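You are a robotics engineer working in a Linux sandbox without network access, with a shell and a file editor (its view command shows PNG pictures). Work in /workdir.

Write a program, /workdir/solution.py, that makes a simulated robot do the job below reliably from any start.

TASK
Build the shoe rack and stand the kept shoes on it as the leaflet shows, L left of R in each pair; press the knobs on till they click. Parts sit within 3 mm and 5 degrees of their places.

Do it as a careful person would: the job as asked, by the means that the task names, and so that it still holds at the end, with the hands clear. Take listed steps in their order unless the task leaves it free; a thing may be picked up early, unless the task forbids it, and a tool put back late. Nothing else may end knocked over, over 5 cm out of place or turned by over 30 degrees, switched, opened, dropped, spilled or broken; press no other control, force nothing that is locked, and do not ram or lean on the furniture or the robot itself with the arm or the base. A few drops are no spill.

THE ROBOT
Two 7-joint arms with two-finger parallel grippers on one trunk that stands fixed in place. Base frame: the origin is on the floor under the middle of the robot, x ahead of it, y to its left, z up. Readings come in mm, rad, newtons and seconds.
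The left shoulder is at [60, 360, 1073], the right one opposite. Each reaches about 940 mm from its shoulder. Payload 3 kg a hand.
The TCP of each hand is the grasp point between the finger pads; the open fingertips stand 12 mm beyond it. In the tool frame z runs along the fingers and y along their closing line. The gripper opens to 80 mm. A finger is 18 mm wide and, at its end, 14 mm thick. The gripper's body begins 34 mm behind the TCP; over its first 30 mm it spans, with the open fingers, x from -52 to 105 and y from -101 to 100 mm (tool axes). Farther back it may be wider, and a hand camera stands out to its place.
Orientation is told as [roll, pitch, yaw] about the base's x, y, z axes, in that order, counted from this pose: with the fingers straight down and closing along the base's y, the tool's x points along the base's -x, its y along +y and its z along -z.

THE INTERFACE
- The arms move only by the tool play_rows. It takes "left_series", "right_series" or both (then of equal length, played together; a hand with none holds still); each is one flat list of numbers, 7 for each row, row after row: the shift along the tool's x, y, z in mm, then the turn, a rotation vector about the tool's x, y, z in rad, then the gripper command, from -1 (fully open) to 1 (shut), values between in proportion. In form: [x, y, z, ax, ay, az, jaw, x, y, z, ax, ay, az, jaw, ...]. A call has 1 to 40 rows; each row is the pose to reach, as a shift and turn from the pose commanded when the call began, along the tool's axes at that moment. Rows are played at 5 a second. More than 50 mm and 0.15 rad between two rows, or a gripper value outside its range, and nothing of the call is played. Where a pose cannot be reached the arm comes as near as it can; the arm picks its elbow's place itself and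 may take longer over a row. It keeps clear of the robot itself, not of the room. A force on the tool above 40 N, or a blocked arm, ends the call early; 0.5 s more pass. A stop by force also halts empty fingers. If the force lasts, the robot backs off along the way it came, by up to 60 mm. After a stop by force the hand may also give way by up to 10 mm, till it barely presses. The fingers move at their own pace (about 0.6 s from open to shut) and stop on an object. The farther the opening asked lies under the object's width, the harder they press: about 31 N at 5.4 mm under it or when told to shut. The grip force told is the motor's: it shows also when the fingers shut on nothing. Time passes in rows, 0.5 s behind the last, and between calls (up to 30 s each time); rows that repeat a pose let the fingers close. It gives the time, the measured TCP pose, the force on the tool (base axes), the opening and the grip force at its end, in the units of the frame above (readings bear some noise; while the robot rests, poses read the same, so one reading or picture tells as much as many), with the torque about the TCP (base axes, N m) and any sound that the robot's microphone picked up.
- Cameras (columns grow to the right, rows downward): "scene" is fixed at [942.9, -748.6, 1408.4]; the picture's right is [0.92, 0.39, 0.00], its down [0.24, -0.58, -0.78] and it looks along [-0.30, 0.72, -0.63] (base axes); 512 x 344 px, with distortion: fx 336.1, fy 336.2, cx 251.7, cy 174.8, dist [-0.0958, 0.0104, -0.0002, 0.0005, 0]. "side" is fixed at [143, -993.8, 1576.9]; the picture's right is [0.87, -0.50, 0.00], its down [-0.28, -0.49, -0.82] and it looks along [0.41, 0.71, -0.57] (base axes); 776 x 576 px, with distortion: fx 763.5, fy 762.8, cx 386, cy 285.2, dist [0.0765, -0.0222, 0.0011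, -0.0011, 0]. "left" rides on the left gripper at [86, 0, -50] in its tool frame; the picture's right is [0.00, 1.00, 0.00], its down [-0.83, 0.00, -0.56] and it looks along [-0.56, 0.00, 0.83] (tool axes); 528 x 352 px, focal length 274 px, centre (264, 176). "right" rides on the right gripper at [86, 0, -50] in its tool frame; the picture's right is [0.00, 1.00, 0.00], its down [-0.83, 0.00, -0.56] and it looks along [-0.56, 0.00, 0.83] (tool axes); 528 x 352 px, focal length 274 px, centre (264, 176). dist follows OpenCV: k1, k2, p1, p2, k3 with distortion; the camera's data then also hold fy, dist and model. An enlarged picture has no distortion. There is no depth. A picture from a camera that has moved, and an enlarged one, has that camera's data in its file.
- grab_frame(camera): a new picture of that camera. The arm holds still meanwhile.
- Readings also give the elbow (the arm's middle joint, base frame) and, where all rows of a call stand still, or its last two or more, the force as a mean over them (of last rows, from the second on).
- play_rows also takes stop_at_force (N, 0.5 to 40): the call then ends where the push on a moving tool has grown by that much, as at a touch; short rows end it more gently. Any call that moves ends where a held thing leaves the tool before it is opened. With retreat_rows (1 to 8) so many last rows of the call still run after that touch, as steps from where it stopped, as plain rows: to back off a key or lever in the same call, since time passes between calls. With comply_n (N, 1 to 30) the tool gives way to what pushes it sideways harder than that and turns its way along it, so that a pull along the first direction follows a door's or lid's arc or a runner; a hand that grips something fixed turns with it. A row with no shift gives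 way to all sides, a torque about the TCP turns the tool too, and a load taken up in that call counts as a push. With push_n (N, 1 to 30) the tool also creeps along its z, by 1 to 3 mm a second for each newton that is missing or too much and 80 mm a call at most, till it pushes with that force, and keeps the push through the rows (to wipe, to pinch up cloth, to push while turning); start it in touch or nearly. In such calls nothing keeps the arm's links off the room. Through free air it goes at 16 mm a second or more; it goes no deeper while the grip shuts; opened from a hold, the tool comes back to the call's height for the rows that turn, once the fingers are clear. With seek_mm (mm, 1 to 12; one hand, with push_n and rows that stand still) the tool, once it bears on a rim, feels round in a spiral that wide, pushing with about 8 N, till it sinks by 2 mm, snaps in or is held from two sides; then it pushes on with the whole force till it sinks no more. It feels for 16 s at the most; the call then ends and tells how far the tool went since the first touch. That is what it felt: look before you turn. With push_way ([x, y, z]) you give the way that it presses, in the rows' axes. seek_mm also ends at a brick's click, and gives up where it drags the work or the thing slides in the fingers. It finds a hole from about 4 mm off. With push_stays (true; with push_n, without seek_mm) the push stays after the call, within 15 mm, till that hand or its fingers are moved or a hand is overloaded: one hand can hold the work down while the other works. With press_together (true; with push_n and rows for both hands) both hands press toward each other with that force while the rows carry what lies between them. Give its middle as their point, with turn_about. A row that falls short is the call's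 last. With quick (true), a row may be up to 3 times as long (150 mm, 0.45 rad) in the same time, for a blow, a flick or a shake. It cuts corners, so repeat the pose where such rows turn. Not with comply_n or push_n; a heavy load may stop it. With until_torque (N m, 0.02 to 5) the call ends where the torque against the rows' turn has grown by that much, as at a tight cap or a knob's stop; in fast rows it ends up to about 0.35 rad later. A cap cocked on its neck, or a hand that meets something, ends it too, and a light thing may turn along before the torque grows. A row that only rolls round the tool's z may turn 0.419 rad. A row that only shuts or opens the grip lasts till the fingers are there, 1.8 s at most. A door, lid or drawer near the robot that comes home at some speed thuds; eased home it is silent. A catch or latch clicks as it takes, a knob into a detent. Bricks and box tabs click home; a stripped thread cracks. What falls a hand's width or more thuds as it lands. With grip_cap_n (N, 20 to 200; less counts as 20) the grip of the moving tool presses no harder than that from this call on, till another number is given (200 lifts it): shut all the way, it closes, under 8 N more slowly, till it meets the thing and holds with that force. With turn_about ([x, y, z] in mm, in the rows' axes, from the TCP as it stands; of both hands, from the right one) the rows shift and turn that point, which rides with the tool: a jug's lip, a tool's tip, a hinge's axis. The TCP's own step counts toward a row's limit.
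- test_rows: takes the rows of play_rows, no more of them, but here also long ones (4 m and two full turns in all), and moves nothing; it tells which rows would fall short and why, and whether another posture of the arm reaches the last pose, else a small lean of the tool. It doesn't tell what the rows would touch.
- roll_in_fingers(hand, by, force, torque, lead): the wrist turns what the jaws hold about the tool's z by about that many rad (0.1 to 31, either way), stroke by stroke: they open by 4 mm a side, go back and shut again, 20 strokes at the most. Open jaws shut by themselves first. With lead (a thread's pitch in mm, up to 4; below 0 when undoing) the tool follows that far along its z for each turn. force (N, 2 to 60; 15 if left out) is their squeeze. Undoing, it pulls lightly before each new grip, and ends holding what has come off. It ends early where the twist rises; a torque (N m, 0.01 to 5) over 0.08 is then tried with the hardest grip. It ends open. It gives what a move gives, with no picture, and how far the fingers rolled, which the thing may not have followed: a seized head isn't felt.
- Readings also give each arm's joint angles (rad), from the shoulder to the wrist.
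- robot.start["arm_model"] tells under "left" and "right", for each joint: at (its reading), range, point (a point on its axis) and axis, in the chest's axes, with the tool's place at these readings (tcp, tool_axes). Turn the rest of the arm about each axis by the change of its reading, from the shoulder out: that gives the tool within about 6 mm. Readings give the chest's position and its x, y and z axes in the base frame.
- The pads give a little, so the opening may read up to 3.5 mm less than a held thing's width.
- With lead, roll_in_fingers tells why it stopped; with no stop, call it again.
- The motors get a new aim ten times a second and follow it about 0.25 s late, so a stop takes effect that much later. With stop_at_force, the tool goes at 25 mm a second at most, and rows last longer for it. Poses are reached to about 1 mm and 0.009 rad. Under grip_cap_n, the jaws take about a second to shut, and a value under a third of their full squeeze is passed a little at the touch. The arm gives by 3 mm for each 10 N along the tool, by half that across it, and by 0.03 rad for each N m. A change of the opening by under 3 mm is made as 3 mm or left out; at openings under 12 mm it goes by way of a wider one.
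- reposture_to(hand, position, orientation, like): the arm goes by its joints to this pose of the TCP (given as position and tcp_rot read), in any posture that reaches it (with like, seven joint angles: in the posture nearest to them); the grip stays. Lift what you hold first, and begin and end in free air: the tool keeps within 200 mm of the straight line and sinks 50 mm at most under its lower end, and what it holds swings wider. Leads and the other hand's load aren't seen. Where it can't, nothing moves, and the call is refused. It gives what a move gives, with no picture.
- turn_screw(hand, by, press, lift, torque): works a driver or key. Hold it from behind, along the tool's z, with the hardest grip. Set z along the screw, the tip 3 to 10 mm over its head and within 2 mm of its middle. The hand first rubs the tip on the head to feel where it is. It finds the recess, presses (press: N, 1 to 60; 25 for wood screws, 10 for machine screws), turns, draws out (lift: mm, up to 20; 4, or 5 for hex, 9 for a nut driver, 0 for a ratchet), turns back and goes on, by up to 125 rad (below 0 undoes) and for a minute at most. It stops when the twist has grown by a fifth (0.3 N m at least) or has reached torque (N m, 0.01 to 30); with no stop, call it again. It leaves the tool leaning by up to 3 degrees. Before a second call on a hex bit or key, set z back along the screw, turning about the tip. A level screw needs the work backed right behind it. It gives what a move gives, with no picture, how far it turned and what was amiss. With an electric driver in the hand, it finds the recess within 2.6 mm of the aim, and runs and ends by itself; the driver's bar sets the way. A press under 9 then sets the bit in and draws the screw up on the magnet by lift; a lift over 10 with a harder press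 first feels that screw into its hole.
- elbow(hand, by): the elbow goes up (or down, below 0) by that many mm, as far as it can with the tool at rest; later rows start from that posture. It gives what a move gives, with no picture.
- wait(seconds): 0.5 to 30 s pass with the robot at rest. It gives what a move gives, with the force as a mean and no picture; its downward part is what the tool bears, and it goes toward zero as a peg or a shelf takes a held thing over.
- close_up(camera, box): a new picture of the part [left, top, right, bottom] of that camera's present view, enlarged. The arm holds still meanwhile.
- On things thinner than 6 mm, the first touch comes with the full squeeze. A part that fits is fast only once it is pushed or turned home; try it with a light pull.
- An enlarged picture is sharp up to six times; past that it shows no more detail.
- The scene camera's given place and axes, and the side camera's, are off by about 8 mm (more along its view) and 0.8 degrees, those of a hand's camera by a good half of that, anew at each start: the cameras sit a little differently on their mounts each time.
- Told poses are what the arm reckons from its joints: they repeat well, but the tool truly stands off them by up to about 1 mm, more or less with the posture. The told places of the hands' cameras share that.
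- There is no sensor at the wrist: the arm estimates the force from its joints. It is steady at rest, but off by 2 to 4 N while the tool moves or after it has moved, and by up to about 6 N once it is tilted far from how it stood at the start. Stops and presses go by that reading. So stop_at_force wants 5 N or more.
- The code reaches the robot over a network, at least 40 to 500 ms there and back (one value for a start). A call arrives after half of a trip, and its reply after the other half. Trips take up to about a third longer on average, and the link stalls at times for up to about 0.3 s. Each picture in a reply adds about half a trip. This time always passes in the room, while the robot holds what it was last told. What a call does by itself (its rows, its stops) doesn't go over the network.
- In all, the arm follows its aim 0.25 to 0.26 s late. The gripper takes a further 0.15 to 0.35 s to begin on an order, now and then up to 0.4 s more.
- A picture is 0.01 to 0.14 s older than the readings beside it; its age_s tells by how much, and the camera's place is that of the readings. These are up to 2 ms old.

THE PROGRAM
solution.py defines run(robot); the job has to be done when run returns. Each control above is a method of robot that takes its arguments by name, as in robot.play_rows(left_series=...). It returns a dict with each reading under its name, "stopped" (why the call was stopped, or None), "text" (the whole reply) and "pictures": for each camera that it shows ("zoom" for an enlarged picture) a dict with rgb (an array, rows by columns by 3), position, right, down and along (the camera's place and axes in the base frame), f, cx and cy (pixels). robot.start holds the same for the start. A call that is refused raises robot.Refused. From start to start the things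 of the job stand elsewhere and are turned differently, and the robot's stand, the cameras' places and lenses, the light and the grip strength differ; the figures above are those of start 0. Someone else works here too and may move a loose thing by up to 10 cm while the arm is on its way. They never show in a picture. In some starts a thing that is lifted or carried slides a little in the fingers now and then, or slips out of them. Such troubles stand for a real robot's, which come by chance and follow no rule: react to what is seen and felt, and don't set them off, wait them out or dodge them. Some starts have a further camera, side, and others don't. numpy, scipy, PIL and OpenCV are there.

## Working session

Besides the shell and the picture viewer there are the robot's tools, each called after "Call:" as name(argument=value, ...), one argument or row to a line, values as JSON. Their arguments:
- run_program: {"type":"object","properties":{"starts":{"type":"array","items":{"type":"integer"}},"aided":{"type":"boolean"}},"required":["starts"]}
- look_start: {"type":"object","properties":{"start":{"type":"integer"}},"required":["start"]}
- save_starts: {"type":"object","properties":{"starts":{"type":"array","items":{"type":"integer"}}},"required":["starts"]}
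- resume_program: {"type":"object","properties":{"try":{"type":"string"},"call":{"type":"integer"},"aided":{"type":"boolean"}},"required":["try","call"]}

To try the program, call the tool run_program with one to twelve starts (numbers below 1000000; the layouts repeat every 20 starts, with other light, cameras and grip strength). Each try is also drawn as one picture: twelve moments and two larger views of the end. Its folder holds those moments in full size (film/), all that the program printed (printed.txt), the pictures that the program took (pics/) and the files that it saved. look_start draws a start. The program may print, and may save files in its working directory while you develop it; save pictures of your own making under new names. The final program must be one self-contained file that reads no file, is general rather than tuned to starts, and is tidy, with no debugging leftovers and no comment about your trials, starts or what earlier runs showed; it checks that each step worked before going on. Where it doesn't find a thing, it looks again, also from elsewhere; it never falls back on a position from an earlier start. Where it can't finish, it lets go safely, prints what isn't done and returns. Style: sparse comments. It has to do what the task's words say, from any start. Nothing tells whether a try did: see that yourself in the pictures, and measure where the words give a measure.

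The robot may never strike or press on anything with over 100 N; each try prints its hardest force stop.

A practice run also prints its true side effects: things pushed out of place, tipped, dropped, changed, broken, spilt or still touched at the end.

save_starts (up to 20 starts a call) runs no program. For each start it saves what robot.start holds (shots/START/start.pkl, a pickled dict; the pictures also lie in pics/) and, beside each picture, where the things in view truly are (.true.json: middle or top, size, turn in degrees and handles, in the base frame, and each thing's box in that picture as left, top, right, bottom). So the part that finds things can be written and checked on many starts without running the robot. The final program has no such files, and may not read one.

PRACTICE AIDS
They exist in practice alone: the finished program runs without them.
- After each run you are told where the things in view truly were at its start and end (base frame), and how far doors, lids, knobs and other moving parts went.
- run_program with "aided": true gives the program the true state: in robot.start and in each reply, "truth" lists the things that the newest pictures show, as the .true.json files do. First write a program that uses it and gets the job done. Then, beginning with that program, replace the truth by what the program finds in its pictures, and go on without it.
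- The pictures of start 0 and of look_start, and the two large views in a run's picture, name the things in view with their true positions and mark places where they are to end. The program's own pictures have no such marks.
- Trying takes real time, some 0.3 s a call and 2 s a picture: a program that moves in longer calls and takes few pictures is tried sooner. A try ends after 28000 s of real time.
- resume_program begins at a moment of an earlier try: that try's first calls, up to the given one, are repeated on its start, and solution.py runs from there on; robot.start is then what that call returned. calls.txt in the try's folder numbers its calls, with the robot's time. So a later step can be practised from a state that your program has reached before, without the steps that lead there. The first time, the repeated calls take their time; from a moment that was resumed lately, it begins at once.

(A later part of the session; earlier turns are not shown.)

```bash
cd /workdir && cat src/3job.py
```

```text
# ---------------------------------------------------------------- the job

TOP = Post.BODY + Shelf.height
APPROACH, RELEASE = 16.0, 7.0
IN_HAND = (0.05, 0.3, 3, 0.3, 3, 0.5)
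Plan = collections.namedtuple("Plan", "arm hold width spin")


def leaflet():
    """The things in the leaflet's order, each with its place counted from the top of the base."""
    def shoes(kind, y, z):
        return [(Shoe(kind, side), shift(0, y + 31.5 * side, z + Frame.SLATS)) for side in (1, -1)]

    return [*shoes("boot", 0, 0),
            *((Post(), rigid(corner)) for corner in Frame.CORNERS),
            (Shelf(), shift(z=TOP)),
            *((Knob(), rigid(corner) @ shift(z=TOP + 0.5)) for corner in Frame.CORNERS),
            *shoes("strap shoe", 67, TOP),
            *shoes("trainer", -67, TOP)]


class Job:
    def __init__(self, robot):
        self.robot = robot
        self.arms = self.left, self.right = Arm(robot, "left"), Arm(robot, "right")
        self.base = Base()
        self.places = dict(leaflet())
        self.built = {self.base: np.eye(4)}
        self.loose = []
        self.held = self.holder = None

    # ------------------------------------------------------------ moving about

    def scene(self):
        things = [*self.built, *self.loose]
        return {thing: thing.pose for thing in things if thing.pose is not None and thing is not self.held}

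    def obstacles(self, but=None):
        return np.vstack([np.zeros((0, 3)), *(put(pose, thing.surface)
                                              for thing, pose in self.scene().items() if thing is not but)])

    def travel(self, arm, goal, opening=None):
        """Takes the hand up, over everything and down to a goal, or as near as it reaches."""
        points, solids = self.obstacles(), {Hand(OPEN if opening else arm.width): np.eye(4)}
        if arm is self.holder:
            solids[self.held] = self.in_hand
        goal = arm.within_reach(goal)
        hang = max(-put(goal @ offset, solid.bounds)[:, 2].min() + goal[2, 3] for solid, offset in solids.items())
        height = max(arm.aim[2, 3], goal[2, 3])
        if norm((at(goal) - at(arm.aim))[:2]) > 60:
            height = max(height, TABLE + 110 + hang)
        while True:
            up, over = (arm.within_reach(at_height(pose, height)) for pose in (arm.aim, goal))
            gaps = [min(solid.gap(pose @ offset, points) for solid, offset in solids.items())
                    for pose in arm.between(up, over, 20)]
            if min(gaps) > 14 or height > 1080:
                break
            height += 15
        way = [pose for pose, end in ((up, arm.aim), (over, goal)) if apart(pose, end)[0] > 2]
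        arm.go(*way, goal, pace=30 if arm is self.holder else 45, opening=opening)

    def hover(self, arm, pose):
        """Takes the open hand to a pose for looking, or as much higher as it needs to be."""
        points = self.obstacles()
        while not Hand(OPEN).comes_down(arm.within_reach(pose), points, 10):
            pose = shift(z=15) @ pose
        self.travel(arm, pose, OPEN)

    def park(self, arm):
        rest = hand((400, 390 if arm is self.left else -500, 1080))
        if apart(arm.aim, rest)[0] > 30:
            self.travel(arm, rest)

    def make_way(self, arm):
        self.park(self.right if arm is self.left else self.left)

    # ------------------------------------------------------------ looking

    def look(self, arm, points=None, margin=0.12):
        view = arm.look(points, margin)
        view.scene = self.scene()
        view.scene.update({Hand(other.width): other.pose for other in self.arms if other is not arm})
        if self.held:
            view.scene[self.held] = self.holder.pose @ self.in_hand
        return view

    def notice(self, arm, view, like):
        """Renews what is known of the loose things of one kind, as far as the picture shows."""
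        def middle(thing, pose):
            return view.pixels(put(pose, thing.bounds.mean(0))[None])

        stale = [thing for thing in self.loose if thing.kind == like.kind and view.shows(middle(thing, thing.pose))[0]]
        self.loose = [thing for thing in self.loose if thing not in stale]
        view.scene = {thing: pose for thing, pose in view.scene.items() if thing not in stale}
        for guess in like.guesses(view, like.floor):
            taken = view.cover(put(pose, thing.bounds) for thing, pose in self.scene().items() if thing.kind == like.kind)
            if sample(taken, middle(like, guess))[0]:
                continue
            thing = copy.copy(like)
            closer = self.look(arm, put(guess, like.bounds), 0.05) if isinstance(like, (Shoe, Frame)) else view
            thing.pose, share = thing.measure([closer], guess)
            if share > thing.least_share:
                self.loose.append(thing)

    def lookouts(self, like):
        """Where to look for a kind of thing: beside the base, then all over the table."""
        if self.base.pose is not None:
            x, y, _ = at(self.base.pose)
            yield {Shoe: (self.right, hand((x - 150, y - 310, 1080), 0, 10)),
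                   Post: (self.left, hand((x - 110, y + 90, 1080), 30, 5)),
                   Shelf: (self.left, hand((x - 140, y + 370, 1100), 0, 10)),
                   Knob: (self.left, hand((x - 200, y + 30, 1040), 0, 10)),
                   Base: (self.left, hand((x - 120, y + 30, 1100), 0, 10))}[type(like)]
        for y, x in itertools.product((170, 400, -80, -400), (520, 400, 680)):
            yield self.left if y > 0 else self.right, hand((x, y, 1100), 0, 10)

    def search(self, like):
        """Takes pictures from one lookout after the other."""
        for arm, pose in self.lookouts(like):
            self.make_way(arm)
            self.travel(arm, pose, None if arm is self.holder else OPEN)
            yield arm, self.look(arm)

    def measure_rack(self, views, prior=None, spread=(20, 20, 1, 0.15, 0.15, 10), reach=8.0):
        pose, share = fit(level(at_height(self.base.pose, TABLE + Base.height)) if prior is None else prior,
                          self.built, views, spread, reach)
        if share > Base.least_share:
            for thing, place in self.built.items():
                thing.pose = pose @ place
        return share > Base.least_share

    def spot_rack(self, arm, view):
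        """Finds the rack in a picture, wherever it stands now."""
        if self.base.pose is not None and self.measure_rack([view]):
            return True
        frame, place = [part for part in self.built.items() if isinstance(part[0], Frame)][-1]
        for guess in frame.guesses(view, TABLE + Base.height + place[2, 3] - frame.height):
            closer = self.look(arm, put(guess, frame.bounds), 0.03)
            seen, share = frame.measure([closer], guess, (20, 20, 15, 0.1, 0.1, 10))
            if share > 0.6 and abs(seen[2, 3] - guess[2, 3]) < 6 and self.measure_rack([closer], guess @ inv(place)):
                return True
        return False

    def find_rack(self):
        if not any(self.spot_rack(arm, view) for arm, view in self.search(self.base)):
            raise Trouble("the rack's base is not in sight")

    def watch_rack(self, arm):
        """Looks down on the rack to see where it stands now."""
        for back in (40, 130):
            self.travel(arm, at_height(level(self.base.pose) @ hand((-back, 0, 0)), 1060))
            if self.spot_rack(arm, self.look(arm)):
                return
        self.find_rack()
        self.make_way(arm)

    def find(self, wanted):
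        """Gives a thing of the leaflet the pose of the nearest loose one of its kind."""
        kinds = [Shoe(kind) for kind in Shoe.GRIPS] if isinstance(wanted, Shoe) else [wanted]
        for arm, view in self.search(wanted):
            for like in kinds:
                self.notice(arm, view, like)
            found = [thing for thing in self.loose if str(thing) == str(wanted)]
            if found:
                goal = put(self.base.pose, at(self.places[wanted]))
                nearest = min(found, key=lambda thing: thing.pose[0, 3] if isinstance(thing, Post)
                              else abs(thing.pose[1, 3] - goal[1]))
                self.loose[self.loose.index(nearest)] = wanted
                wanted.pose = nearest.pose
                return
        raise Trouble(f"no {wanted} is in sight")

    # ------------------------------------------------------------ choosing a grip

    def plan(self, thing, goal, arms=None):
        """The easiest grip that reaches both the thing and its goal, clear of all else."""
        def strain(arm, pose):
            stretch, twist = arm.stretch(shift(z=40) @ pose if pose[2, 3] > 860 else pose), abs(arm.twist(pose))
            if stretch > 705 or twist > 150:
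                return np.inf
            return max(stretch - 670, 0) / 2 + stretch / 40 + max(twist - 60, 0) / 8 + twist / 50

        options = []
        for arm, (hold, width, drawback) in itertools.product(arms or self.arms, thing.holds()):
            cost = strain(arm, thing.pose @ hold) + drawback
            if cost < np.inf:
                options += [(cost + strain(arm, goal @ spin @ hold), Plan(arm, hold, width, spin))
                            for spin in (turn(yaw=yaw) for yaw in thing.spins)]
        points = self.obstacles(but=thing)
        for cost, plan in sorted(options, key=lambda option: option[0]):
            if (cost < np.inf and Hand(plan.width + APPROACH).comes_down(thing.pose @ plan.hold, points, 2)
                    and Hand(plan.width + RELEASE).comes_down(goal @ plan.spin @ plan.hold, points, 0)):
                return plan
        return None

    # ------------------------------------------------------------ taking

    def lose(self, thing, why):
        self.loose.remove(thing)
        thing.pose = None
        raise Trouble(why)

    def take(self, thing, plan):
        arm, hold, width, _ = plan
        name, views = str(thing), []
        self.make_way(arm)
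        clear = put(thing.pose, thing.bounds)[:, 2].max() - (thing.pose @ hold)[2, 3] + 30
        for back, up in ((70, 70), (0, 0)):
            grasp = level(thing.pose) @ hold
            self.hover(arm, rigid([0, 0, clear + up] - back * level(grasp @ DOWN)[:3, 0]) @ grasp)
            views.append(self.look(arm, put(thing.pose, thing.bounds), 0.1))
            seen = copy.copy(thing)
            views[-1].scene.pop(thing)
            pose, share = seen.measure(views, level(thing.pose))
            if share < thing.least_share or str(seen) != name:
                self.lose(thing, f"the {name} is not where it was")
            thing.pose = moved_to(thing.pose, at(pose)) if isinstance(thing, Knob) else level(pose)
        grasp = thing.pose @ hold
        arm.jaws(width + APPROACH)
        self.travel(arm, shift(z=clear - 10) @ grasp)
        if arm.feel(grasp, 8, 5) and arm.pose[2, 3] > grasp[2, 3] + 3:
            arm.go(shift(z=clear) @ grasp)
            self.lose(thing, f"the fingers met something over the {name}")
        arm.jaws(0)
        if abs(arm.width - width) > 2 + 0.15 * width:
            arm.jaws(width + APPROACH)
            arm.go(shift(z=clear) @ grasp)
            self.lose(thing, f"the fingers missed the {name}")
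        self.held, self.holder, self.in_hand = thing, arm, inv(arm.pose) @ thing.pose
        self.in_hand[1, 3] = inv(hold)[1, 3]
        self.measure_held()
        arm.go(shift(z=30) @ arm.aim, pace=8)

    def measure_held(self, views=None, spread=IN_HAND):
        """Sees how the held thing sits in the fingers now."""
        arm, thing = self.holder, self.held
        views = views or [self.look(arm, put(arm.pose @ self.in_hand, thing.bounds), 0.15)]
        tool, share = fit(arm.pose, {thing: self.in_hand}, views, spread)
        if isinstance(thing, (Shoe, Knob)):
            return
        if share < 0.3:
            raise Trouble(f"the {thing} does not sit in the fingers as it should")
        self.in_hand = inv(arm.pose) @ tool @ self.in_hand

    def let_go(self):
        arm, thing = self.holder, self.held
        thing.pose = arm.pose @ self.in_hand
        self.held = self.holder = None
        arm.jaws(self.way.width + RELEASE)
        arm.go(arm.within_reach(shift(z=55) @ arm.aim), pace=15)

    # ------------------------------------------------------------ fitting

    def tool_for(self, place, above=0.0):
        """The tool pose that has the held thing so far above a place on the rack."""
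        return shift(z=above) @ level(self.base.pose @ place) @ inv(self.in_hand)

    def lower(self, place, force):
        """Lowers the held thing till it bears; returns how far it then stands above its place."""
        arm, seat = self.holder, self.tool_for(place)
        arm.feel(at_height(arm.aim, seat[2, 3] - 3), force)
        return arm.pose[2, 3] - seat[2, 3]

    def line_up(self, place):
        """Brings a post over its socket, or a knob over its dowel."""
        arm, thing = self.holder, self.held
        self.watch_rack(arm)
        self.travel(arm, self.tool_for(place, thing.entry + 25))
        view = self.look(arm, put(self.base.pose @ place, corners((-22, 22), (-22, 22), (0, 10))))
        self.measure_held([view, self.look(arm, put(arm.pose @ self.in_hand, thing.bounds))])
        view.scene[thing] = arm.pose @ self.in_hand
        self.measure_rack([view], None, (2, 2, 0.02, 0.01, 0.01, 0.1), 3.0)
        arm.go(self.tool_for(place, thing.entry + 3), pace=12)

    def fit_post(self, place):
        self.line_up(place)
        if self.lower(place, 8) > 2.5:
            self.holder.go(shift(z=25) @ self.holder.aim, pace=8)
            raise Trouble("the post did not go into its socket")
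        self.let_go()

    def fit_knob(self, place):
        arm = self.holder
        self.line_up(place)
        self.lower(place, 8)
        arm.play([arm.aim] * 10, push_n=25, push_way=(-arm.aim[2, :3]).tolist())
        if not arm.reply.get("heard"):
            arm.go(shift(z=25) @ arm.aim, pace=8)
            raise Trouble("the knob did not click")
        self.let_go()

    def fit_shelf(self, place):
        arm, shelf = self.holder, self.held
        high = shelf.entry + 35
        beside = self.tool_for(shift(-70, 230) @ place, high) @ self.in_hand
        self.travel(arm, moved_to(arm.aim @ self.in_hand, at(beside)) @ inv(self.in_hand))
        self.travel(arm, beside @ inv(self.in_hand))
        self.travel(self.right, at_height(level(self.base.pose) @ hand((0, -195, 0), 90), 1100), OPEN)

        def corner_views(pose, heights):
            return [self.look(self.right, put(pose, corner + corners((-25, 25), (-25, 25), heights)))
                    for corner in Frame.CORNERS[:3]]

        if not self.spot_rack(self.right, self.look(self.right)):
            raise Trouble("the rack is not where it was")
        self.measure_rack(corner_views(self.base.pose, (0, Post.TIP)))
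        for above in (high, shelf.entry + 8):
            arm.go(self.tool_for(place, above), pace=25)
            self.measure_held([self.look(self.right), *corner_views(self.base.pose @ shift(z=TOP + above), [0])],
                              (4, 2, 2, 2, 2, 1))
        arm.go(self.tool_for(place, shelf.entry + 3), pace=8)
        self.look(self.right)
        if self.lower(place, 8) > 3:
            arm.go(self.tool_for(place, high), pace=8)
            raise Trouble("the shelf did not go down on the posts")
        self.look(self.right)
        self.let_go()
        self.park(self.right)

    def stand_shoe(self, place):
        arm = self.holder
        self.watch_rack(arm)
        self.travel(arm, self.tool_for(place, 30))
        self.measure_held()
        arm.go(self.tool_for(place, 16), pace=10)
        if self.lower(place, 5) > 5:
            arm.go(self.tool_for(place, 30), pace=8)
            raise Trouble("the shoe met something over its place")
        self.let_go()

    def inspect(self, arm, thing):
        """Looks whether a thing sits in its place; if so, it counts as part of the rack."""
        place = self.places[thing]
        self.hover(arm, at_height(level(self.base.pose) @ hand((-40, place[1, 3] / 2, 0)), thing.pose[2, 3] + 170))
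        view = self.look(arm)
        if not self.spot_rack(arm, view):
            self.watch_rack(arm)
        goal = self.base.pose @ place
        closer = self.look(arm, put(goal, thing.bounds))
        thing.pose, share = fit(goal, {thing: np.eye(4)}, [closer], RESTING if isinstance(thing, Shoe) else (2, 2, 5, 2, 2, 3))
        distance, angle = apart(thing.pose, goal)
        if share < thing.least_share or distance > 2.5 or angle > 3:
            print("off", thing, share, distance, angle)
        self.loose.remove(thing)
        self.built[thing] = place

    def install(self, thing):
        place = self.places[thing]
        if self.held is None:
            if thing.pose is None:
                self.find(thing)
            self.way = self.plan(thing, self.base.pose @ place)
            if self.way is None:
                raise Trouble(f"no grip takes the {thing} to its place")
            self.take(thing, self.way)
        arm = self.holder
        fitting = {Post: self.fit_post, Shelf: self.fit_shelf, Knob: self.fit_knob, Shoe: self.stand_shoe}
        fitting[type(thing)](place @ self.way.spin)
        self.inspect(arm, thing)

    def run(self):
        for arm in self.arms:
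            arm.go(hand((520, 230 * arm.side, 1100), 0, 10))
            arm.calibrate()
        if not self.spot_rack(self.left, self.look(self.left)):
            self.find_rack()
        for thing in self.places:
            for attempt in range(3):
                try:
                    self.install(thing)
                    break
                except Trouble as trouble:
                    print(trouble)
                    if self.held and abs(self.holder.width - self.way.width) > 6:
                        return
            else:
                return


def run(robot):
    Job(robot).run()
```

```bash
cd /workdir && cat dev/dbg.py dev/mk.sh dev/lg dev/u.py; ls dev; wc -l dev/fake.py
```

```text
# DEBUG
import pickle as _pk, sys as _sys, builtins as _bi
np.set_printoptions(precision=1,suppress=True,linewidth=170)
_N=[0]; _TR=[None]; _SPY=[None]; _JOB=[None]; _LOG=open('log.txt','w')
def _log(*a): _bi.print(f'{_SPY[0].n:4d}',*a,file=_LOG,flush=True)
def print(*a): _log('PRINT',*a); _bi.print(*a)
def _who(d=2):
    f=_sys._getframe(d); o=[]
    while f and len(o)<2:
        n=f.f_code.co_name
        if not n.startswith(('<','_')) and n not in('look','measure','install','run','play','call'): o.append(n)
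        f=f.f_back
    return '-'.join(o[::-1])
def _sc(d): return [(str(t) if not isinstance(t,Hand) else 'hand',p) for t,p in d.items()]
_vi=View.__init__
def _vinit(self,picture,mount,width):
    _vi(self,picture,mount,width); _N[0]+=1; self.n=_N[0]; tag=_who()
    d={k:v for k,v in picture.items() if k!='rgb'}; d.update(mount=mount,width=width,truth=_TR[0]); self.truth=_TR[0]
    _pk.dump(d,open(f'v{_N[0]:03d}_{tag}.pk','wb')); cv2.imwrite(f'v{_N[0]:03d}_{tag}.png',np.asarray(picture['rgb'])[:,:,::-1])
View.__init__=_vinit
_fit=fit; _FITS=[]
def _cmp(thing,pose,views):
    c=put(pose,thing.bounds.mean(0)*[0,0,1]); T=[t for v in views[-1:] for t in v.truth or [] if t['name'].endswith(thing.kind)]
    if not T: return ''
    t=min(T,key=lambda t:norm(c-t['centre'])); per={'post':90,'knob':1e-3,'base':180,'shelf':180}.get(thing.kind,360)
    a=(heading(pose)-t['yaw']-(0 if thing.kind=='shelf' else 90)+per/2)%per-per/2
    dz=pose[2,3]-t['foot_top_z'][0] if isinstance(thing,Shoe) else c[2]-t['centre'][2]-(6 if thing.kind=='base' else 0)
    return f"err {(c-t['centre'])[:2]} z {dz:.1f} yaw {a:.1f} tilt {lean(pose):.1f}/{t['tilt']}"
def fit(prior,parts,views,spread,*a,**k):
    p,s=_fit(prior,parts,views,spread,*a,**k); t=next(iter(parts)); d=inv(prior)@p
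    _FITS.append(dict(who=_who(),prior=prior,parts=_sc(parts),views=[(v.n,_sc(v.scene)) for v in views],spread=spread,a=a,k=k,pose=p,share=s))
    _log(f'fit{len(_FITS)-1}',_who(),t,[v.n for v in views],f's{s:.2f}',at(d),np.degrees(rotvec(d)),_cmp(t,p@parts[t],views))
    return p,s
class _Spy:
    def __init__(s,r): s._r=r; s.start=r.start; s.Refused=r.Refused; s.n=0; _TR[0]=r.start.get('truth'); _SPY[0]=s
    def __getattr__(s,k):
        def call(**kw):
            r=getattr(s._r,k)(**kw); s.n+=1
            if r.get('pictures'): _TR[0]=r.get('truth')
            if k=='play_rows':
                n='left' if 'left_series' in kw else 'right'; w=_who()
                if r['stopped'] or r.get('heard') or len(kw)>1 or (w.endswith('jaws') and kw[n+'_series'][-1]>.9):
                    _log(w,n,r[n+'_position'],np.degrees(r[n+'_tcp_rot']).round(),'F',r[n+'_wrist_force'],'w',r[n+'_gripper_width'],r[n+'_finger_force'],(r['stopped'] or '')[:90],r.get('heard') or '',f"t{r['time_s']:.0f}")
            return r
        return call
_run=run
def run(robot):
    try: _run(_Spy(robot))
    finally: _pk.dump(_FITS,open('fits.pkk','wb'))
#!/bin/sh
cd /workdir; cat src/[0-9]*.py > solution.py; for f in "$@"; do cat dev/$f.py >> solution.py; done; python -m py_compile solution.py && rm -rf __pycache__
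#!/bin/sh
# lg RUN FROM TO [grep]
awk -v a=$2 -v b=$3 '$1>=a && $1<=b' /workdir/runs/$1/log.txt | grep -v "notice" | grep -E "${4:-.}" | sed -e 's/stopped in row [0-9]* ([a-z]* hand): the force on the tool changed by as much as was asked; the c*/TOUCH/; s/spot_rack-measure_rack base/rack/; s/-measure_held/-held/; s/-measure_rack base/-rack/; s/  */ /g; s/\[ /[/g; s/ \]/]/g' | cut -c1-170
import pickle,glob,json,sys,os
_src=''.join(open(f).read() for f in sorted(glob.glob('/workdir/src/[0-9]*.py')))
exec(compile(_src,'/workdir/dev/all.py','exec')); open('/workdir/dev/all.py','w').write(_src)
np.set_printoptions(precision=2,suppress=True,linewidth=170)
def lv(f):
    f=glob.glob(f)[0] if '*' in f else f
    f=os.path.splitext(f)[0]; d=pickle.load(open(f+'.pk','rb')); d['rgb']=cv2.imread(f+'.png')[:,:,::-1]
    v=View(d,d['mount'],d['width']); v.d=d; v.truth=d['truth']; v.raw=d['rgb']; v.file=f; return v
def sv(s,cam):
    d=pickle.load(open(f'/workdir/shots/{s}/start.pkl','rb')); p=d['pictures'][cam]
    v=View(p,MOUNT,79.9); v=View(p,rough_mount(v),79.9); v.raw=p['rgb']; v.truth=json.load(open(f'/workdir/shots/{s}/pics/000_{cam}.true.json'))['things']; return v
def tpose(t,top=False):
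    return rigid([*t['centre'][:2],t['foot_top_z'][int(top)]])@turn(yaw=t['yaw']+(0 if 'shelf' in t['name'] else 90))
def canvas(v,S=1): return cv2.resize(np.ascontiguousarray(v.raw[:,:,::-1]),None,fx=S,fy=S,interpolation=cv2.INTER_CUBIC)
def dots(im,pts,col=(0,255,0),S=1,r=14):
    for u in pts:
        if abs(u).max()<5000: cv2.circle(im,tuple(int(round(((a+.5)*S-.5)*16)) for a in u),r,col,-1,cv2.LINE_AA,4)
    return im
def sheet(ims,cols,name='a',scale=1):
    ims=list(ims); h=max(i.shape[0] for i in ims); w=max(i.shape[1] for i in ims)
    ims=[cv2.copyMakeBorder(i if i.ndim==3 else np.dstack([i]*3),0,h-i.shape[0],0,w-i.shape[1],0) for i in ims]
    while len(ims)%cols: ims.append(ims[0]*0)
    im=np.vstack([np.hstack(ims[i:i+cols]) for i in range(0,len(ims),cols)])
    cv2.imwrite(f'/workdir/v/{name}.png',cv2.resize(im,None,fx=scale,fy=scale,interpolation=cv2.INTER_AREA))
def mk(name):
    if name=='hand': return Hand(80)
    if name[-2:] in(' L',' R'): return Shoe(name[:-2],1 if name[-1]=='L' else -1)
    return dict(base=Base,shelf=Shelf,post=Post,knob=Knob)[name]()
def fits(run):
    for i,F in enumerate(pickle.load(open(f'/workdir/runs/{run}/fits.pkk','rb'))):
        F['i']=i; F['run']=run; F['name']=F['parts'][0][0]; yield F
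def load(F):
    parts={mk(n):p for n,p in F['parts']}; views=[]
    for n,sc in F['views']:
        v=lv(f"/workdir/runs/{F['run']}/v{n:03d}*.png"); v.scene={}
        for nm,p in sc:
            if not any(str(t)==nm and apart(p,F['prior']@o)[0]<25 for t,o in parts.items()): v.scene[mk(nm)]=p
        views.append(v)
    return parts,views
all.py
allfake.sh
ba.py
cal.py
col.py
dbg.py
dbg0.py
e1.py
e2.py
ef.py
fake.py
fing.py
fing2.py
fixm.py
geo.py
he18.npy
he18L.npy
he18R.npy
he6.pk
lg
lib0.py
m.py
mk.sh
mont.py
paste.py
rect.py
shape.py
shape_b.json
shape_s.json
shape_t.json
sock.py
summ.py
summ.txt
summ2.py
t1.py
t2.py
t3.py
t4.py
t5.py
t6.py
t7.py
t8.py
t9.py
tri.py
u.py
x13.py
x14.py
x15.py
x16.py
x17.py
93 dev/fake.py
```

```bash
cd /workdir && cat dev/fake.py dev/allfake.sh; cat dev/t9.py; cat dev/t7.py; cat dev/m.py; ls runs
```

```text
"""offline stand-in: crude renderer + kinematics, only for catching logic errors"""
from u import *
import time
def layout(s):
    th={}
    for c in ['scene','side','left','right']:
        for t in json.load(open(f'/workdir/shots/{s}/pics/000_{c}.true.json'))['things']: th[(t['name'],tuple(t['centre']))]=t
    W=[];n={}
    for t in th.values():
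        k=t['name'].split()[-1]; n[k]=n.get(k,0)+1
        if k=='block': continue
        o={'base':Base,'shelf':Shelf,'post':Post,'knob':Knob}.get(k,lambda:Shoe(t['name'][8:],3-2*n[k]))()
        o.pose=tpose(t,k in('base','shelf'))@shift(z=16*(k=='post')); W.append(o)
    P=[o for o in W if o.kind=='post']
    if len(P)<4:
        P.sort(key=lambda o:o.pose[0,3]); o=Post(); o.pose=P[0].pose@shift(-75); W.append(o)
    return W
COL={'boot':(100,70,150),'strap shoe':(170,50,50),'trainer':(205,115,55),'knob':(65,115,75)}
def solids(o):
    wd=(190,145,100)
    if isinstance(o,Frame):
        return [(box((x-12,x+12),(-134,134),(-18,-12.5)),wd) for x in(0,29,-29,58,-58)]+[(box((-74,74),(-134,134),(-22,-13)),(40,30,20))]+[(box((74*s,84*s),(-134,134),(-22,0)),wd) for s in(1,-1)]+[(box((-84,84),(134*s,160*s),(-22,0)),wd) for s in(1,-1)]
    return list(zip(o.boxes,[wd,(215,215,215),(180,125,75)]))
V0=type('V0',(View,),{'__init__':View.__init__})
class Fake:
    class Refused(Exception): pass
    def __init__(s,st):
        s.start=pickle.load(open(f'/workdir/shots/{st}/start.pkl','rb')); s.W=layout(st); s.r={k:v for k,v in s.start.items() if k!='pictures'}; s.t=0
        s.P={n:Arm(s,n).pose for n in('left','right')}; s.w={n:79.9 for n in s.P}; s.h={}; s.calls=s.pics=0; s.hook=None
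    def reply(s,**k):
        s.calls+=1
        for n,p in s.P.items():
            s.r[n+'_position']=at(p).round(1).tolist(); s.r[n+'_tcp_rot']=Rotation.from_matrix((p@DOWN)[:3,:3]).as_euler('xyz').round(3).tolist(); s.r[n+'_gripper_width']=s.w[n]
        return {**s.r,'stopped':None,'text':'','time_s':s.t,**k}
    def wait(s,seconds): return s.reply()
    def test_rows(s,**k): return s.reply()
    def play_rows(s,left_series=None,right_series=None,**k):
        n='left' if left_series else 'right'; rows=np.reshape(left_series or right_series,(-1,7)); p0=s.P[n]; last=np.eye(4); assert len(rows)<=40
        for r in rows:
            d=rigid(r[:3],r[3:6]); a=apart(last,d); assert a[0]<=50 and a[1]<8.59,a; last=d; s.P[n]=p0@d; s.t+=.2
            st=Arm(s,n).stretch(s.P[n])
            if st>720: print('  !! stretch',round(st),sys._getframe(3).f_code.co_name); break
            w=40*(1-r[6])
            if n in s.h and w>s.w[n]:
                o=s.h.pop(n)[0]
                if s.hook: s.hook('release',o)
            if n not in s.h:
                if w<1 and s.w[n]>1:
                    for o in s.W:
                        q=put(inv(s.P[n])@o.pose,o.surface); q=q[(abs(q[:,0])<10)&(abs(q[:,1])<s.w[n]/2)&(q[:,2]>-5)&(q[:,2]<12)]
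                        if len(q): s.h[n]=(o,inv(s.P[n])@o.pose); w=min(o.grips,key=lambda g:norm(put(o.pose,g.place)-at(s.P[n]))).width
                s.w[n]=w
            if n in s.h: s.h[n][0].pose=s.P[n]@s.h[n][1]
            ob=[o for o in s.W if o is not s.h.get(n,[0])[0]]
            for o in ob:
                q=put(o.pose,o.surface)
                if Hand(s.w[n]).gap(s.P[n],q)<-1 and w>1: print('  !! hand hits',o,sys._getframe(3).f_code.co_name)
        if s.hook:
            x=s.hook('move',n)
            if x: return s.reply(stopped=x)
        return s.reply(heard='snap' if 'push_n' in k else None)
    def shot(s,n,f,cx,cy):
        s.pics+=1; C=s.P[n]@MOUNT; pic=dict(position=at(C),right=C[:3,0],down=C[:3,1],along=C[:3,2],f=f,cx=cx,cy=cy,rgb=np.zeros((352,528,3),np.uint8)); v=V0(pic,MOUNT,s.w[n])
        im=pic['rgb']; im[:]=(165,140,100); Z=np.full((352,528),9e3); U=np.dstack([*np.meshgrid((np.arange(528)-v.centre[0])/f,(np.arange(352)-v.centre[1])/f),np.ones((352,528))])
        for o in s.W:
            if put(v.inverse@o.pose,o.bounds)[:,2].max()<10: continue
            if isinstance(o,Coloured):
                z=put(v.inverse@o.pose,o.bounds.mean(0))[2]-15
                if z<5: continue
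                m=(v.cover([put(o.pose,o.rings[-1])])>0)&(z<Z+30); im[m]=(70,70,70)
                m=(o.pattern(v,o.pose)>0)&(z<Z+30); im[m]=COL[o.kind]; Z[m]=z; continue
            T=inv(o.pose)@C
            for b,c in solids(o):
                I=np.nonzero(v.cover([put(o.pose,corners(*(b+[[-1],[1]]).T))])); d=U[I]@T[:3,:3].T+1e-9; t=(b[:,None]-at(T))/d; a,e=t.min(0).max(1),t.max(0).min(1)
                ok=(a<e)&(a>0)&(a<Z[I]); J=(I[0][ok],I[1][ok]); Z[J]=a[ok]; im[J]=c
                if isinstance(o,Frame):
                    q=abs(abs(at(T)+d[ok]*a[ok,None])-[68,147,0]); k=((q.max(1)<7) if o.kind=='base' else norm(q,axis=1)<5.85); im[J[0][k],J[1][k]]=40
        im[v.fingers>0]=50
        return pic
    def grab_frame(s,camera):
        p=s.start['pictures'][camera]; return s.reply(pictures={camera:s.shot(camera,p['f'],p['cx'],p['cy'])})
    def close_up(s,camera,box):
        p=s.start['pictures'][camera]; k=528/(box[2]-box[0]); return s.reply(pictures={'zoom':s.shot(camera,p['f']*k,(p['cx']-box[0])*k,(p['cy']-box[1])*k)})
Arm.calibrate=lambda self:True
def report(R,st,t0):
    B=[o for o in R.W if o.kind=='base'][0]; e=[min(apart(o.pose,B.pose@p)[0] for o in R.W if str(o)==str(t)) for t,p in leaflet()]
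    print('layout',st,'errors',' '.join(str(round(x)) for x in e),R.calls,'calls',R.pics,'pics',round(time.time()-t0),'s')
if __name__=='__main__':
    if sys.argv[1]=='dbg':
        os.makedirs('/tmp/fk',exist_ok=True); os.chdir('/tmp/fk'); os.system('rm -f /tmp/fk/*')
        exec(compile(open('/workdir/dev/dbg.py').read(),'/workdir/dev/dbg.py','exec')); del sys.argv[1]
    for st in map(int,sys.argv[1:]):
        t0=time.time(); R=Fake(st); run(R); report(R,st,t0)
#!/bin/sh
cd /workdir/dev; export OMP_NUM_THREADS=1
python fake.py 0 1 2 3 4 5 6 7 8 9 2>&1 | grep -v "hits boot\|^off" |uniq > /tmp/a.txt &  python fake.py 10 11 12 13 14 15 16 17 18 19 2>&1 | grep -v "hits boot\|^off" | uniq > /tmp/b.txt; wait; cat /tmp/a.txt /tmp/b.txt | cut -c1-130 | grep -v "hand hits"; cat /tmp/a.txt /tmp/b.txt | grep "hand hits" | sort | uniq -c
from u import *
B=Base(); D={}
for s in(14,18,6,1,33):
    log=open(f'../runs/015_start{s}/log.txt').read().split('\n'); arms=[l.split()[1] for l in log if 'elbow' in l and l.split()[1] in('left','right')][2:]
    F=[f for f in sorted(glob.glob(f'../runs/015_start{s}/v*_.png')) if 10<int(f.split('/v')[-1][:3])<23]
    P0=[f for f in fits(f'015_start{s}')][1]['pose']; P0=at_height(level(P0),774)
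    for f,a in zip(F,arms):
        v=lv(f); p,sh=fit(P0,{B:np.eye(4)},[v],(10,10,5,1,1,3)); t=[t for t in v.truth if t['name'].endswith('base')][0]
        D.setdefault((s,a),[]).append((v,p,t))
        if s in(18,1): print(s,a,round(heading(v.tool@DOWN)),round(v.tool[2,3]),f'{sh:.2f}',at(p)-t['centre']-[0,0,17],np.degrees(rotvec(p)))
def bundle(L,sp=(.3,.3,.3,1,1,1),zs=.7):
    seen=[v.pixels(put(p,B.CORNERS)) for v,p,t in L]; P0=at_height(level(L[0][1]),774)
    S=np.r_[sp[:3],np.radians(sp[3:]),10,10,zs,np.radians([.1,.1,3])]
    def un(x): x=x*S; return rigid(x[:3],x[3:6]),P0@rigid(x[6:9],x[9:])
    def cost(x):
        C,P=un(x)
        return np.r_[np.concatenate([((v.pixels(put(v.tool@inv(C)@inv(v.tool)@P,B.CORNERS))-u)/v.scale(at(P))/.5)[v.inside(u)].ravel() for (v,p,t),u in zip(L,seen)]),x]
    return un(least_squares(cost,np.zeros(12)).x)
for k,L in D.items():
    def sc(C): 
        E=np.array([at(v.tool@C@inv(v.tool)@p)-t['centre']-[0,0,17] for v,p,t in L]); return f'{E.mean(0).round(1)}{E.std(0).round(1)}'
    C,P=bundle(L); C3,_=bundle([L[i] for i in(1,2,-1)])
    print(k,len(L),at(C).round(1),np.degrees(rotvec(C)).round(2),'raw',sc(np.eye(4)),'all',sc(C),'3',sc(C3))
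from u import *
import collections
R=collections.defaultdict(list)
for run in ['012_start1','012_start6','012_start13']:
  for F in fits(run):
    if F['run'].endswith('6') and F['i']>140 and 'held' not in F['who']: continue
    parts,views=load(F); sp=F['spread']
    if 'held' in F['who']: sp=(0.05,0.3,3,0.3,3,0.5)
    p,s=fit(F['prior'],parts,views,sp,*F['a'],**F['k']); d=inv(F['prior'])@p
    t=list(parts)[0]; c=put(p@parts[t],t.bounds.mean(0)*[0,0,1]); T=[x for x in views[-1].truth if x['name'].endswith(t.kind)]
    x=min(T,key=lambda x:norm(c-x['centre'])) if T else dict(centre=[0,0,0],tilt=0)
    if 'held' in F['who']: print(run,F['i'],F['name'],F['who'][:6],f'{s:.2f}',at(d),np.degrees(rotvec(d)),c-x['centre'],f"{lean(p@parts[t]):.1f}",x['tilt'])
    else: R[t.kind,norm((c-x['centre'])[:2])<6].append(round(float(s),2))
for k in R: print(k,sorted(R[k]) if len(R[k])<30 else np.percentile(R[k],range(0,101,10)))
import sys,cv2,numpy as np
# usage: m.py out cols [r] [sSCALE] files...
out,cols=sys.argv[1],int(sys.argv[2]); fs=sys.argv[3:]; rot=False; sc=1
while True:
    if fs[0]=='r': rot=True; fs=fs[1:]
    elif fs[0][0]=='s' and fs[0][1].isdigit(): sc=float(fs[0][1:]); fs=fs[1:]
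    else: break
ims=[]
for f in fs:
    im=cv2.imread(f)
    if rot: im=im[::-1,::-1].copy()
    if sc!=1: im=cv2.resize(im,None,fx=sc,fy=sc,interpolation=cv2.INTER_AREA if sc<1 else cv2.INTER_CUBIC)
    cv2.putText(im,f.split('/')[-1][:-4],(3,14),0,0.45,(0,255,255),1); ims.append(im)
h=max(i.shape[0] for i in ims); w=max(i.shape[1] for i in ims)
ims=[cv2.copyMakeBorder(i,0,h-i.shape[0],0,w-i.shape[1],0) for i in ims]
while len(ims)%cols: ims.append(ims[0]*0)
cv2.imwrite('/workdir/v/'+out+'.png',np.vstack([np.hstack(ims[i:i+cols]) for i in range(0,len(ims),cols)]))
002_start0
003_start0
004_start3
005_start18
006_start16
006_start36
006_start38
006_start6
007_start18
008_start3
008_start5
009_start20
009_start22
009_start29
009_start31
009_start37
009_start39
010_start1
010_start13
010_start14
010_start6
011_start1
011_start13
011_start14
011_start6
012_start1
012_start13
012_start6
013_start1
014_start1
014_start14
014_start18
014_start6
015_start1
015_start14
015_start18
015_start33
015_start6
016_start1
016_start33
016_start34
016_start53
017_start1
017_start34
017_start54
018_start1
018_start34
```

View /workdir/start0/pics/000_side.png

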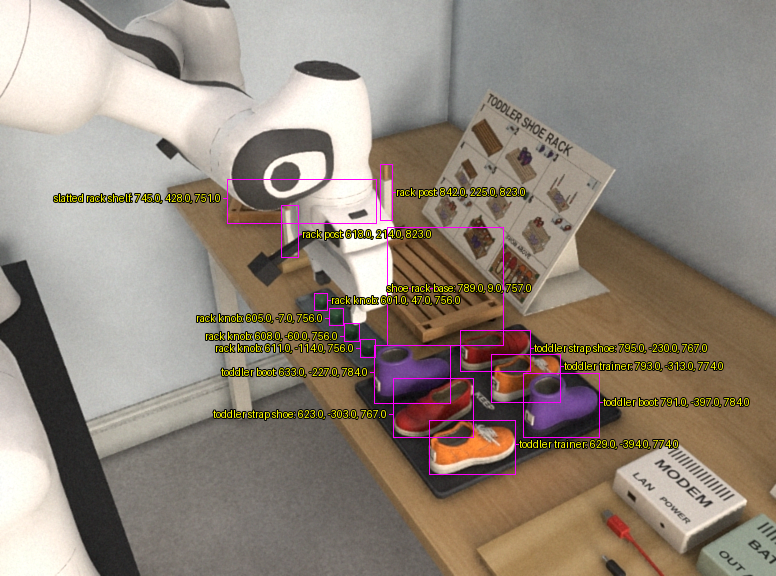

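```bash
cd /workdir && ls runs/014_start1 | grep -i "shelf.*png"; ls runs/014_start6 | grep -i "shelf.*png" | head -30; ls runs/015_start1 | grep png | tail -12; cat dev/x15.py | head -50
```

```text
v077_fit_shelf.png
v078_fit_shelf-corner_views.png
v079_fit_shelf-corner_views.png
v080_fit_shelf-corner_views.png
v081_fit_shelf.png
v082_fit_shelf-corner_views.png
v083_fit_shelf-corner_views.png
v084_fit_shelf-corner_views.png
v085_fit_shelf.png
v086_fit_shelf-corner_views.png
v087_fit_shelf-corner_views.png
v088_fit_shelf-corner_views.png
v089_fit_shelf.png
v079_fit_shelf.png
v080_fit_shelf-corner_views.png
v081_fit_shelf-corner_views.png
v082_fit_shelf-corner_views.png
v083_fit_shelf.png
v084_fit_shelf-corner_views.png
v085_fit_shelf-corner_views.png
v086_fit_shelf-corner_views.png
v087_fit_shelf.png
v088_fit_shelf-corner_views.png
v089_fit_shelf-corner_views.png
v090_fit_shelf-corner_views.png
v091_fit_shelf.png
v092_fit_shelf.png
v093_fit_shelf-corner_views.png
v094_fit_shelf-corner_views.png
v095_fit_shelf-corner_views.png
v096_fit_shelf.png
v097_fit_shelf-corner_views.png
v098_fit_shelf-corner_views.png
v099_fit_shelf-corner_views.png
v100_fit_shelf.png
v101_fit_shelf-corner_views.png
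v102_fit_shelf-corner_views.png
v103_fit_shelf-corner_views.png
v104_fit_shelf.png
v105_fit_shelf.png
v106_fit_shelf-corner_views.png
v107_fit_shelf-corner_views.png
v108_fit_shelf-corner_views.png
v019_.png
v020_.png
v021_find-search.png
v022_find-notice.png
v023_find-notice.png
v024_find-notice.png
v025_take.png
v026_take.png
v027_take-measure_held.png
v028_.png
v029_.png
v030_.png

def _run(robot):
    J=Job(robot); a=J.left; J.park(J.right); a.go(hand((520,400,1100),0,10))
    def T(): return [t for t in robot.grab_frame(camera='left')['truth'] if 'shelf' in t['name']][0]
    for k in range(6):
        t=T(); P=rigid([*t['centre'][:2],762])@turn(yaw=t['yaw'])
        g=min((P@turn(yaw=s)@hand((-79,0,1 if k%2 else 0),-90) for s in(0,180)),key=lambda g:g[0,3]+g[1,3])
        try:
            a.go(shift(z=180)@g,shift(z=25)@g,opening=26); a.feel(g,8,5); a.jaws(0); o=[]
            c0=put(inv(a.pose),T()['centre'])
            for p,pace in((shift(z=6)@g,2),(shift(z=30)@g,8),(shift(z=120)@g,25),(shift(z=20)@g,25)):
                s=a.play(a.route([p,p],pace)); t=T(); o.append(f"{put(inv(a.pose),t['centre'])-c0} {t['tilt']} w{a.width} {(s or '')[:17]} {a.reply.get('heard') or ''}|")
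                if s: break
            _log('R',k,float(a.read('finger_force')),*o)
            if not s: a.feel(shift(z=-1)@g)
            a.jaws(26); a.go(shift(z=180)@g)
        except Trouble as e: _log('R',e); return
```

```bash
cd /workdir && python dev/m.py a 3 runs/014_start6/v079* runs/014_start6/v083* runs/014_start6/v087* runs/014_start6/v088* runs/014_start6/v089* runs/014_start6/v090* runs/015_start1/v027*.png runs/015_start1/v028*.png runs/015_start1/v029*.png 2>/dev/null || python dev/m.py a 3 $(ls runs/014_start6/v0{79,83,87,88,89,90}*.png runs/015_start1/v02[789]*.png)
```

```text
(no output)
```

View /workdir/v/a.png

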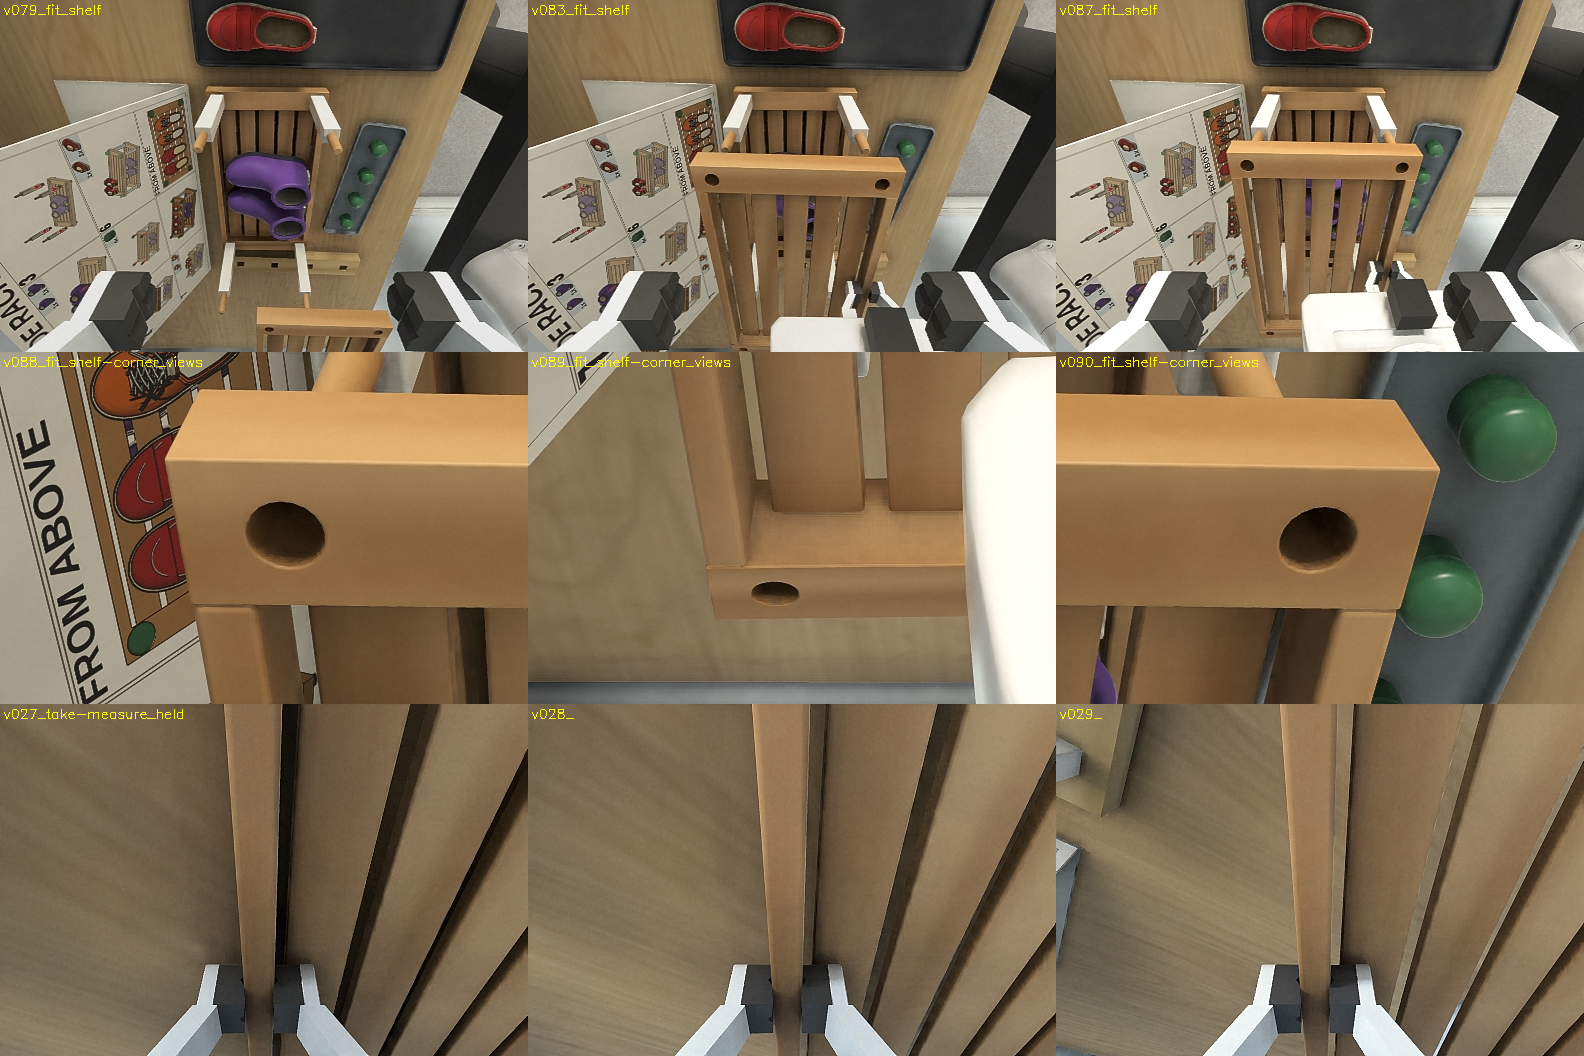

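```bash
cd /workdir && grep -n -B3 -A6 "snap" runs/014_start1/log.txt | cut -c1-200 | head -24; n=$(grep snap runs/014_start1/log.txt | head -1 | awk '{print $1}'); sed -n "$((n-2)),$((n+4))p" runs/014_start1/calls.txt | cut -c1-260; cat dev/x14.py | head -30
```

```text
def _run(robot):
    J=Job(robot)
    def el(a,t=''): _log(t,a.name,at(a.pose),round(heading(a.pose@DOWN)),'elbow',a.read('elbow'),a.read('joint angles').tolist())
    for a in J.arms:
        a.go(hand((520, 230 * a.side, 1100), 0, 10)); _log('cal',a.calibrate()); el(a)
    if not J.spot_rack(J.left, J.look(J.left)): J.find_rack()
    B=level(J.base.pose)
    for a in (J.right,J.left):
        J.make_way(a)
        for yaw,z,back in [(0,1060,40),(0,930,0),(-90,1020,20),(-45,980,0),(45,980,0),(80,1020,20)]:
            p=a.within_reach(at_height(B@turn(yaw=yaw*a.side)@hand((-back,0,0)),z))
            if abs(a.twist(p))>150: continue
            J.travel(a,p); el(a); J.look(a,put(B,J.base.bounds),0.03)
    a=J.left; S=[t for t in J.places if t.kind=='shelf'][0]
    J.find(S); el(a); J.way=J.plan(S,B@J.places[S])
    try: J.take(S,J.way)
    except Trouble as t:
        print(t); el(a,'trouble'); r=robot.elbow(hand='left',by=200); a.reply=r; _log(r['text'][:300]); el(a,'up'); J.take(S,J.way)
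    el(a); g=a.aim; J.look(a)
    r=robot.elbow(hand='left',by=200); a.reply=r; _log(r['text'][:300]); el(a,'up'); _log(apart(a.pose,a.aim))
    a.go(shift(z=100)@g,pace=20); J.look(a); r=robot.wait(seconds=1); _log(r['left_wrist_force'],r['left_torque'],r['left_gripper_width'],r['left_finger_force'])
    a.go(shift(z=-15)@g,pace=20); J.look(a); a.feel(shift(z=-32)@g)
    a.play([a.aim]*5,push_n=10); _log(a.reply['text'][:500]); a.jaws(25); _log(at(a.pose)); a.play([shift(z=30)@a.aim]*4); _log(at(a.pose))sed: invalid option -- '2'
Usage: sed [OPTION]... {script-only-if-no-other-script} [input-file]...

  -n, --quiet, --silent
                 suppress automatic printing of pattern space
      --debug
                 annotate program execution
  -e script, --expression=script
                 add the script to the commands to be executed
  -f script-file, --file=script-file
                 add the contents of script-file to the commands to be executed
  --follow-symlinks
                 follow symlinks when processing in place
  -i[SUFFIX], --in-place[=SUFFIX]
                 edit files in place (makes backup if SUFFIX supplied)
  -l N, --line-length=N
                 specify the desired line-wrap length for the 'l' command
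  --posix
                 disable all GNU extensions.
  -E, -r, --regexp-extended
                 use extended regular expressions in the script
                 (for portability use POSIX -E).
  -s, --separate
                 consider files as separate rather than as a single,
                 continuous long stream.
      --sandbox
                 operate in sandbox mode (disable e/r/w commands).
  -u, --unbuffered
                 load minimal amounts of data from the input files and flush
                 the output buffers more often
  -z, --null-data
                 separate lines by NUL characters
      --help     display this help and exit
      --version  output version information and exit

If no -e, --expression, -f, or --file option is given, then the first
non-option argument is taken as the sed script to interpret.  All
remaining arguments are names of input files; if no input files are
specified, then the standard input is read.

GNU sed home page: <https://www.gnu.org/software/sed/>.
General help using GNU software: <https://www.gnu.org/gethelp/>.
```

```bash
cd /workdir && grep -h -B2 -A3 "snap" runs/014_start*/log.txt | cut -c1-200 | head -14; tail -5 runs/015_start1/log.txt | cut -c1-520; grep -h elbow runs/015_start14/log.txt | cut -c1-150 | tail -6
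```

```text
 249 fit125 line_up-measure_rack base [115] s1.00 [ 1.  -3.9 -0. ] [ 0.  0. -0.] err [-3.  -4.1] z -0.3 yaw -0.2 tilt 0.0/0
 251 lower-feel right [623.7, -46.9, 921.5] [-0. -0. 61.] F [1.7, -0.4, 4.0] w 23.2 41.3   t466
 252 fit_knob right [625.5, -46.3, 919.7] [-0. -1. 61.] F [-0.3, -2.2, 24.4] w 23.2 40.9  snap t469
 254 PRINT the right arm fell short
 256 fit126 take knob [117] s1.00 [-0.9  0.9 -0.1] [-0.  -0.   1.7] err [-1.4 -2.7] z -2.8 yaw 0.0 tilt 0.0/0
 258 fit127 take knob [117, 118] s1.00 [0.1 0.1 0. ] [ 0.  -0.   0.9] err [-1.4 -2.5] z -2.8 yaw 0.0 tilt 0.0/0
--
 271 fit122 line_up-measure_rack base [126] s0.95 [-1.9  1.3 -0. ] [ 0. -0. -0.] err [-1.8  1.1] z -0.3 yaw 0.2 tilt 0.0/0
 273 lower-feel left [650.9, -47.2, 921.2] [  0.  -0. -91.] F [-0.8, 0.2, 5.0] w 23.4 31.2   t529
 274 fit_knob left [652.0, -47.5, 915.0] [  0.  -1. -91.] F [-2.0, 0.7, 20.4] w 23.4 31.3  snap t532
 276 PRINT the left arm fell short
 279 fit123 take knob [128] s0.88 [-1.7  2.2  0.4] [-0.   0.  -0.6] err [2.3 2.7] z -5.6 yaw 0.0 tilt 0.0/0
 281 fit124 take knob [128, 129] s0.94 [ 1.3 -1.7  1.9] [-0.  -0.   0.7] err [1.5 0.7] z -3.7 yaw -0.0 tilt 0.0/0
right_wrist_force: [-1.7, -3.0, 0.1]
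right_mean force: [-1.73, -3.0, 0.1]
right_
  63 [673.4 428.9 761.9]
  64 [673.5 429.3 788.7]
  37  left [602.8   9.5 979.7] 43 elbow [ 228.9  263.8 1335.1] [0.463, 0.384, 0.122, 1.791, -0.052, 0.967, 1.354]
  42  left [ 463.1  379.4 1099.8] 0 elbow [  28.1  379.9 1397. ] [0.157, -0.36, -0.183, 2.337, -0.065, 1.335, 0.009]
  52  left [474.4 441.  791.8] -87 elbow [ 233.1  334.9 1349. ] [0.34, 0.321, -0.433, 2.608, 0.504, 0.278, -2.07]
left_elbow: [225.9, 382.
  54 up left [474.9 441.7 791.7] -87 elbow [ 225.9  382.  1353.9] [-0.091, 0.283, -0.084, 2.627, 0.099, 0.239, -1.778]
left_elbow: [252.0, 388.0, 1336.0]
```

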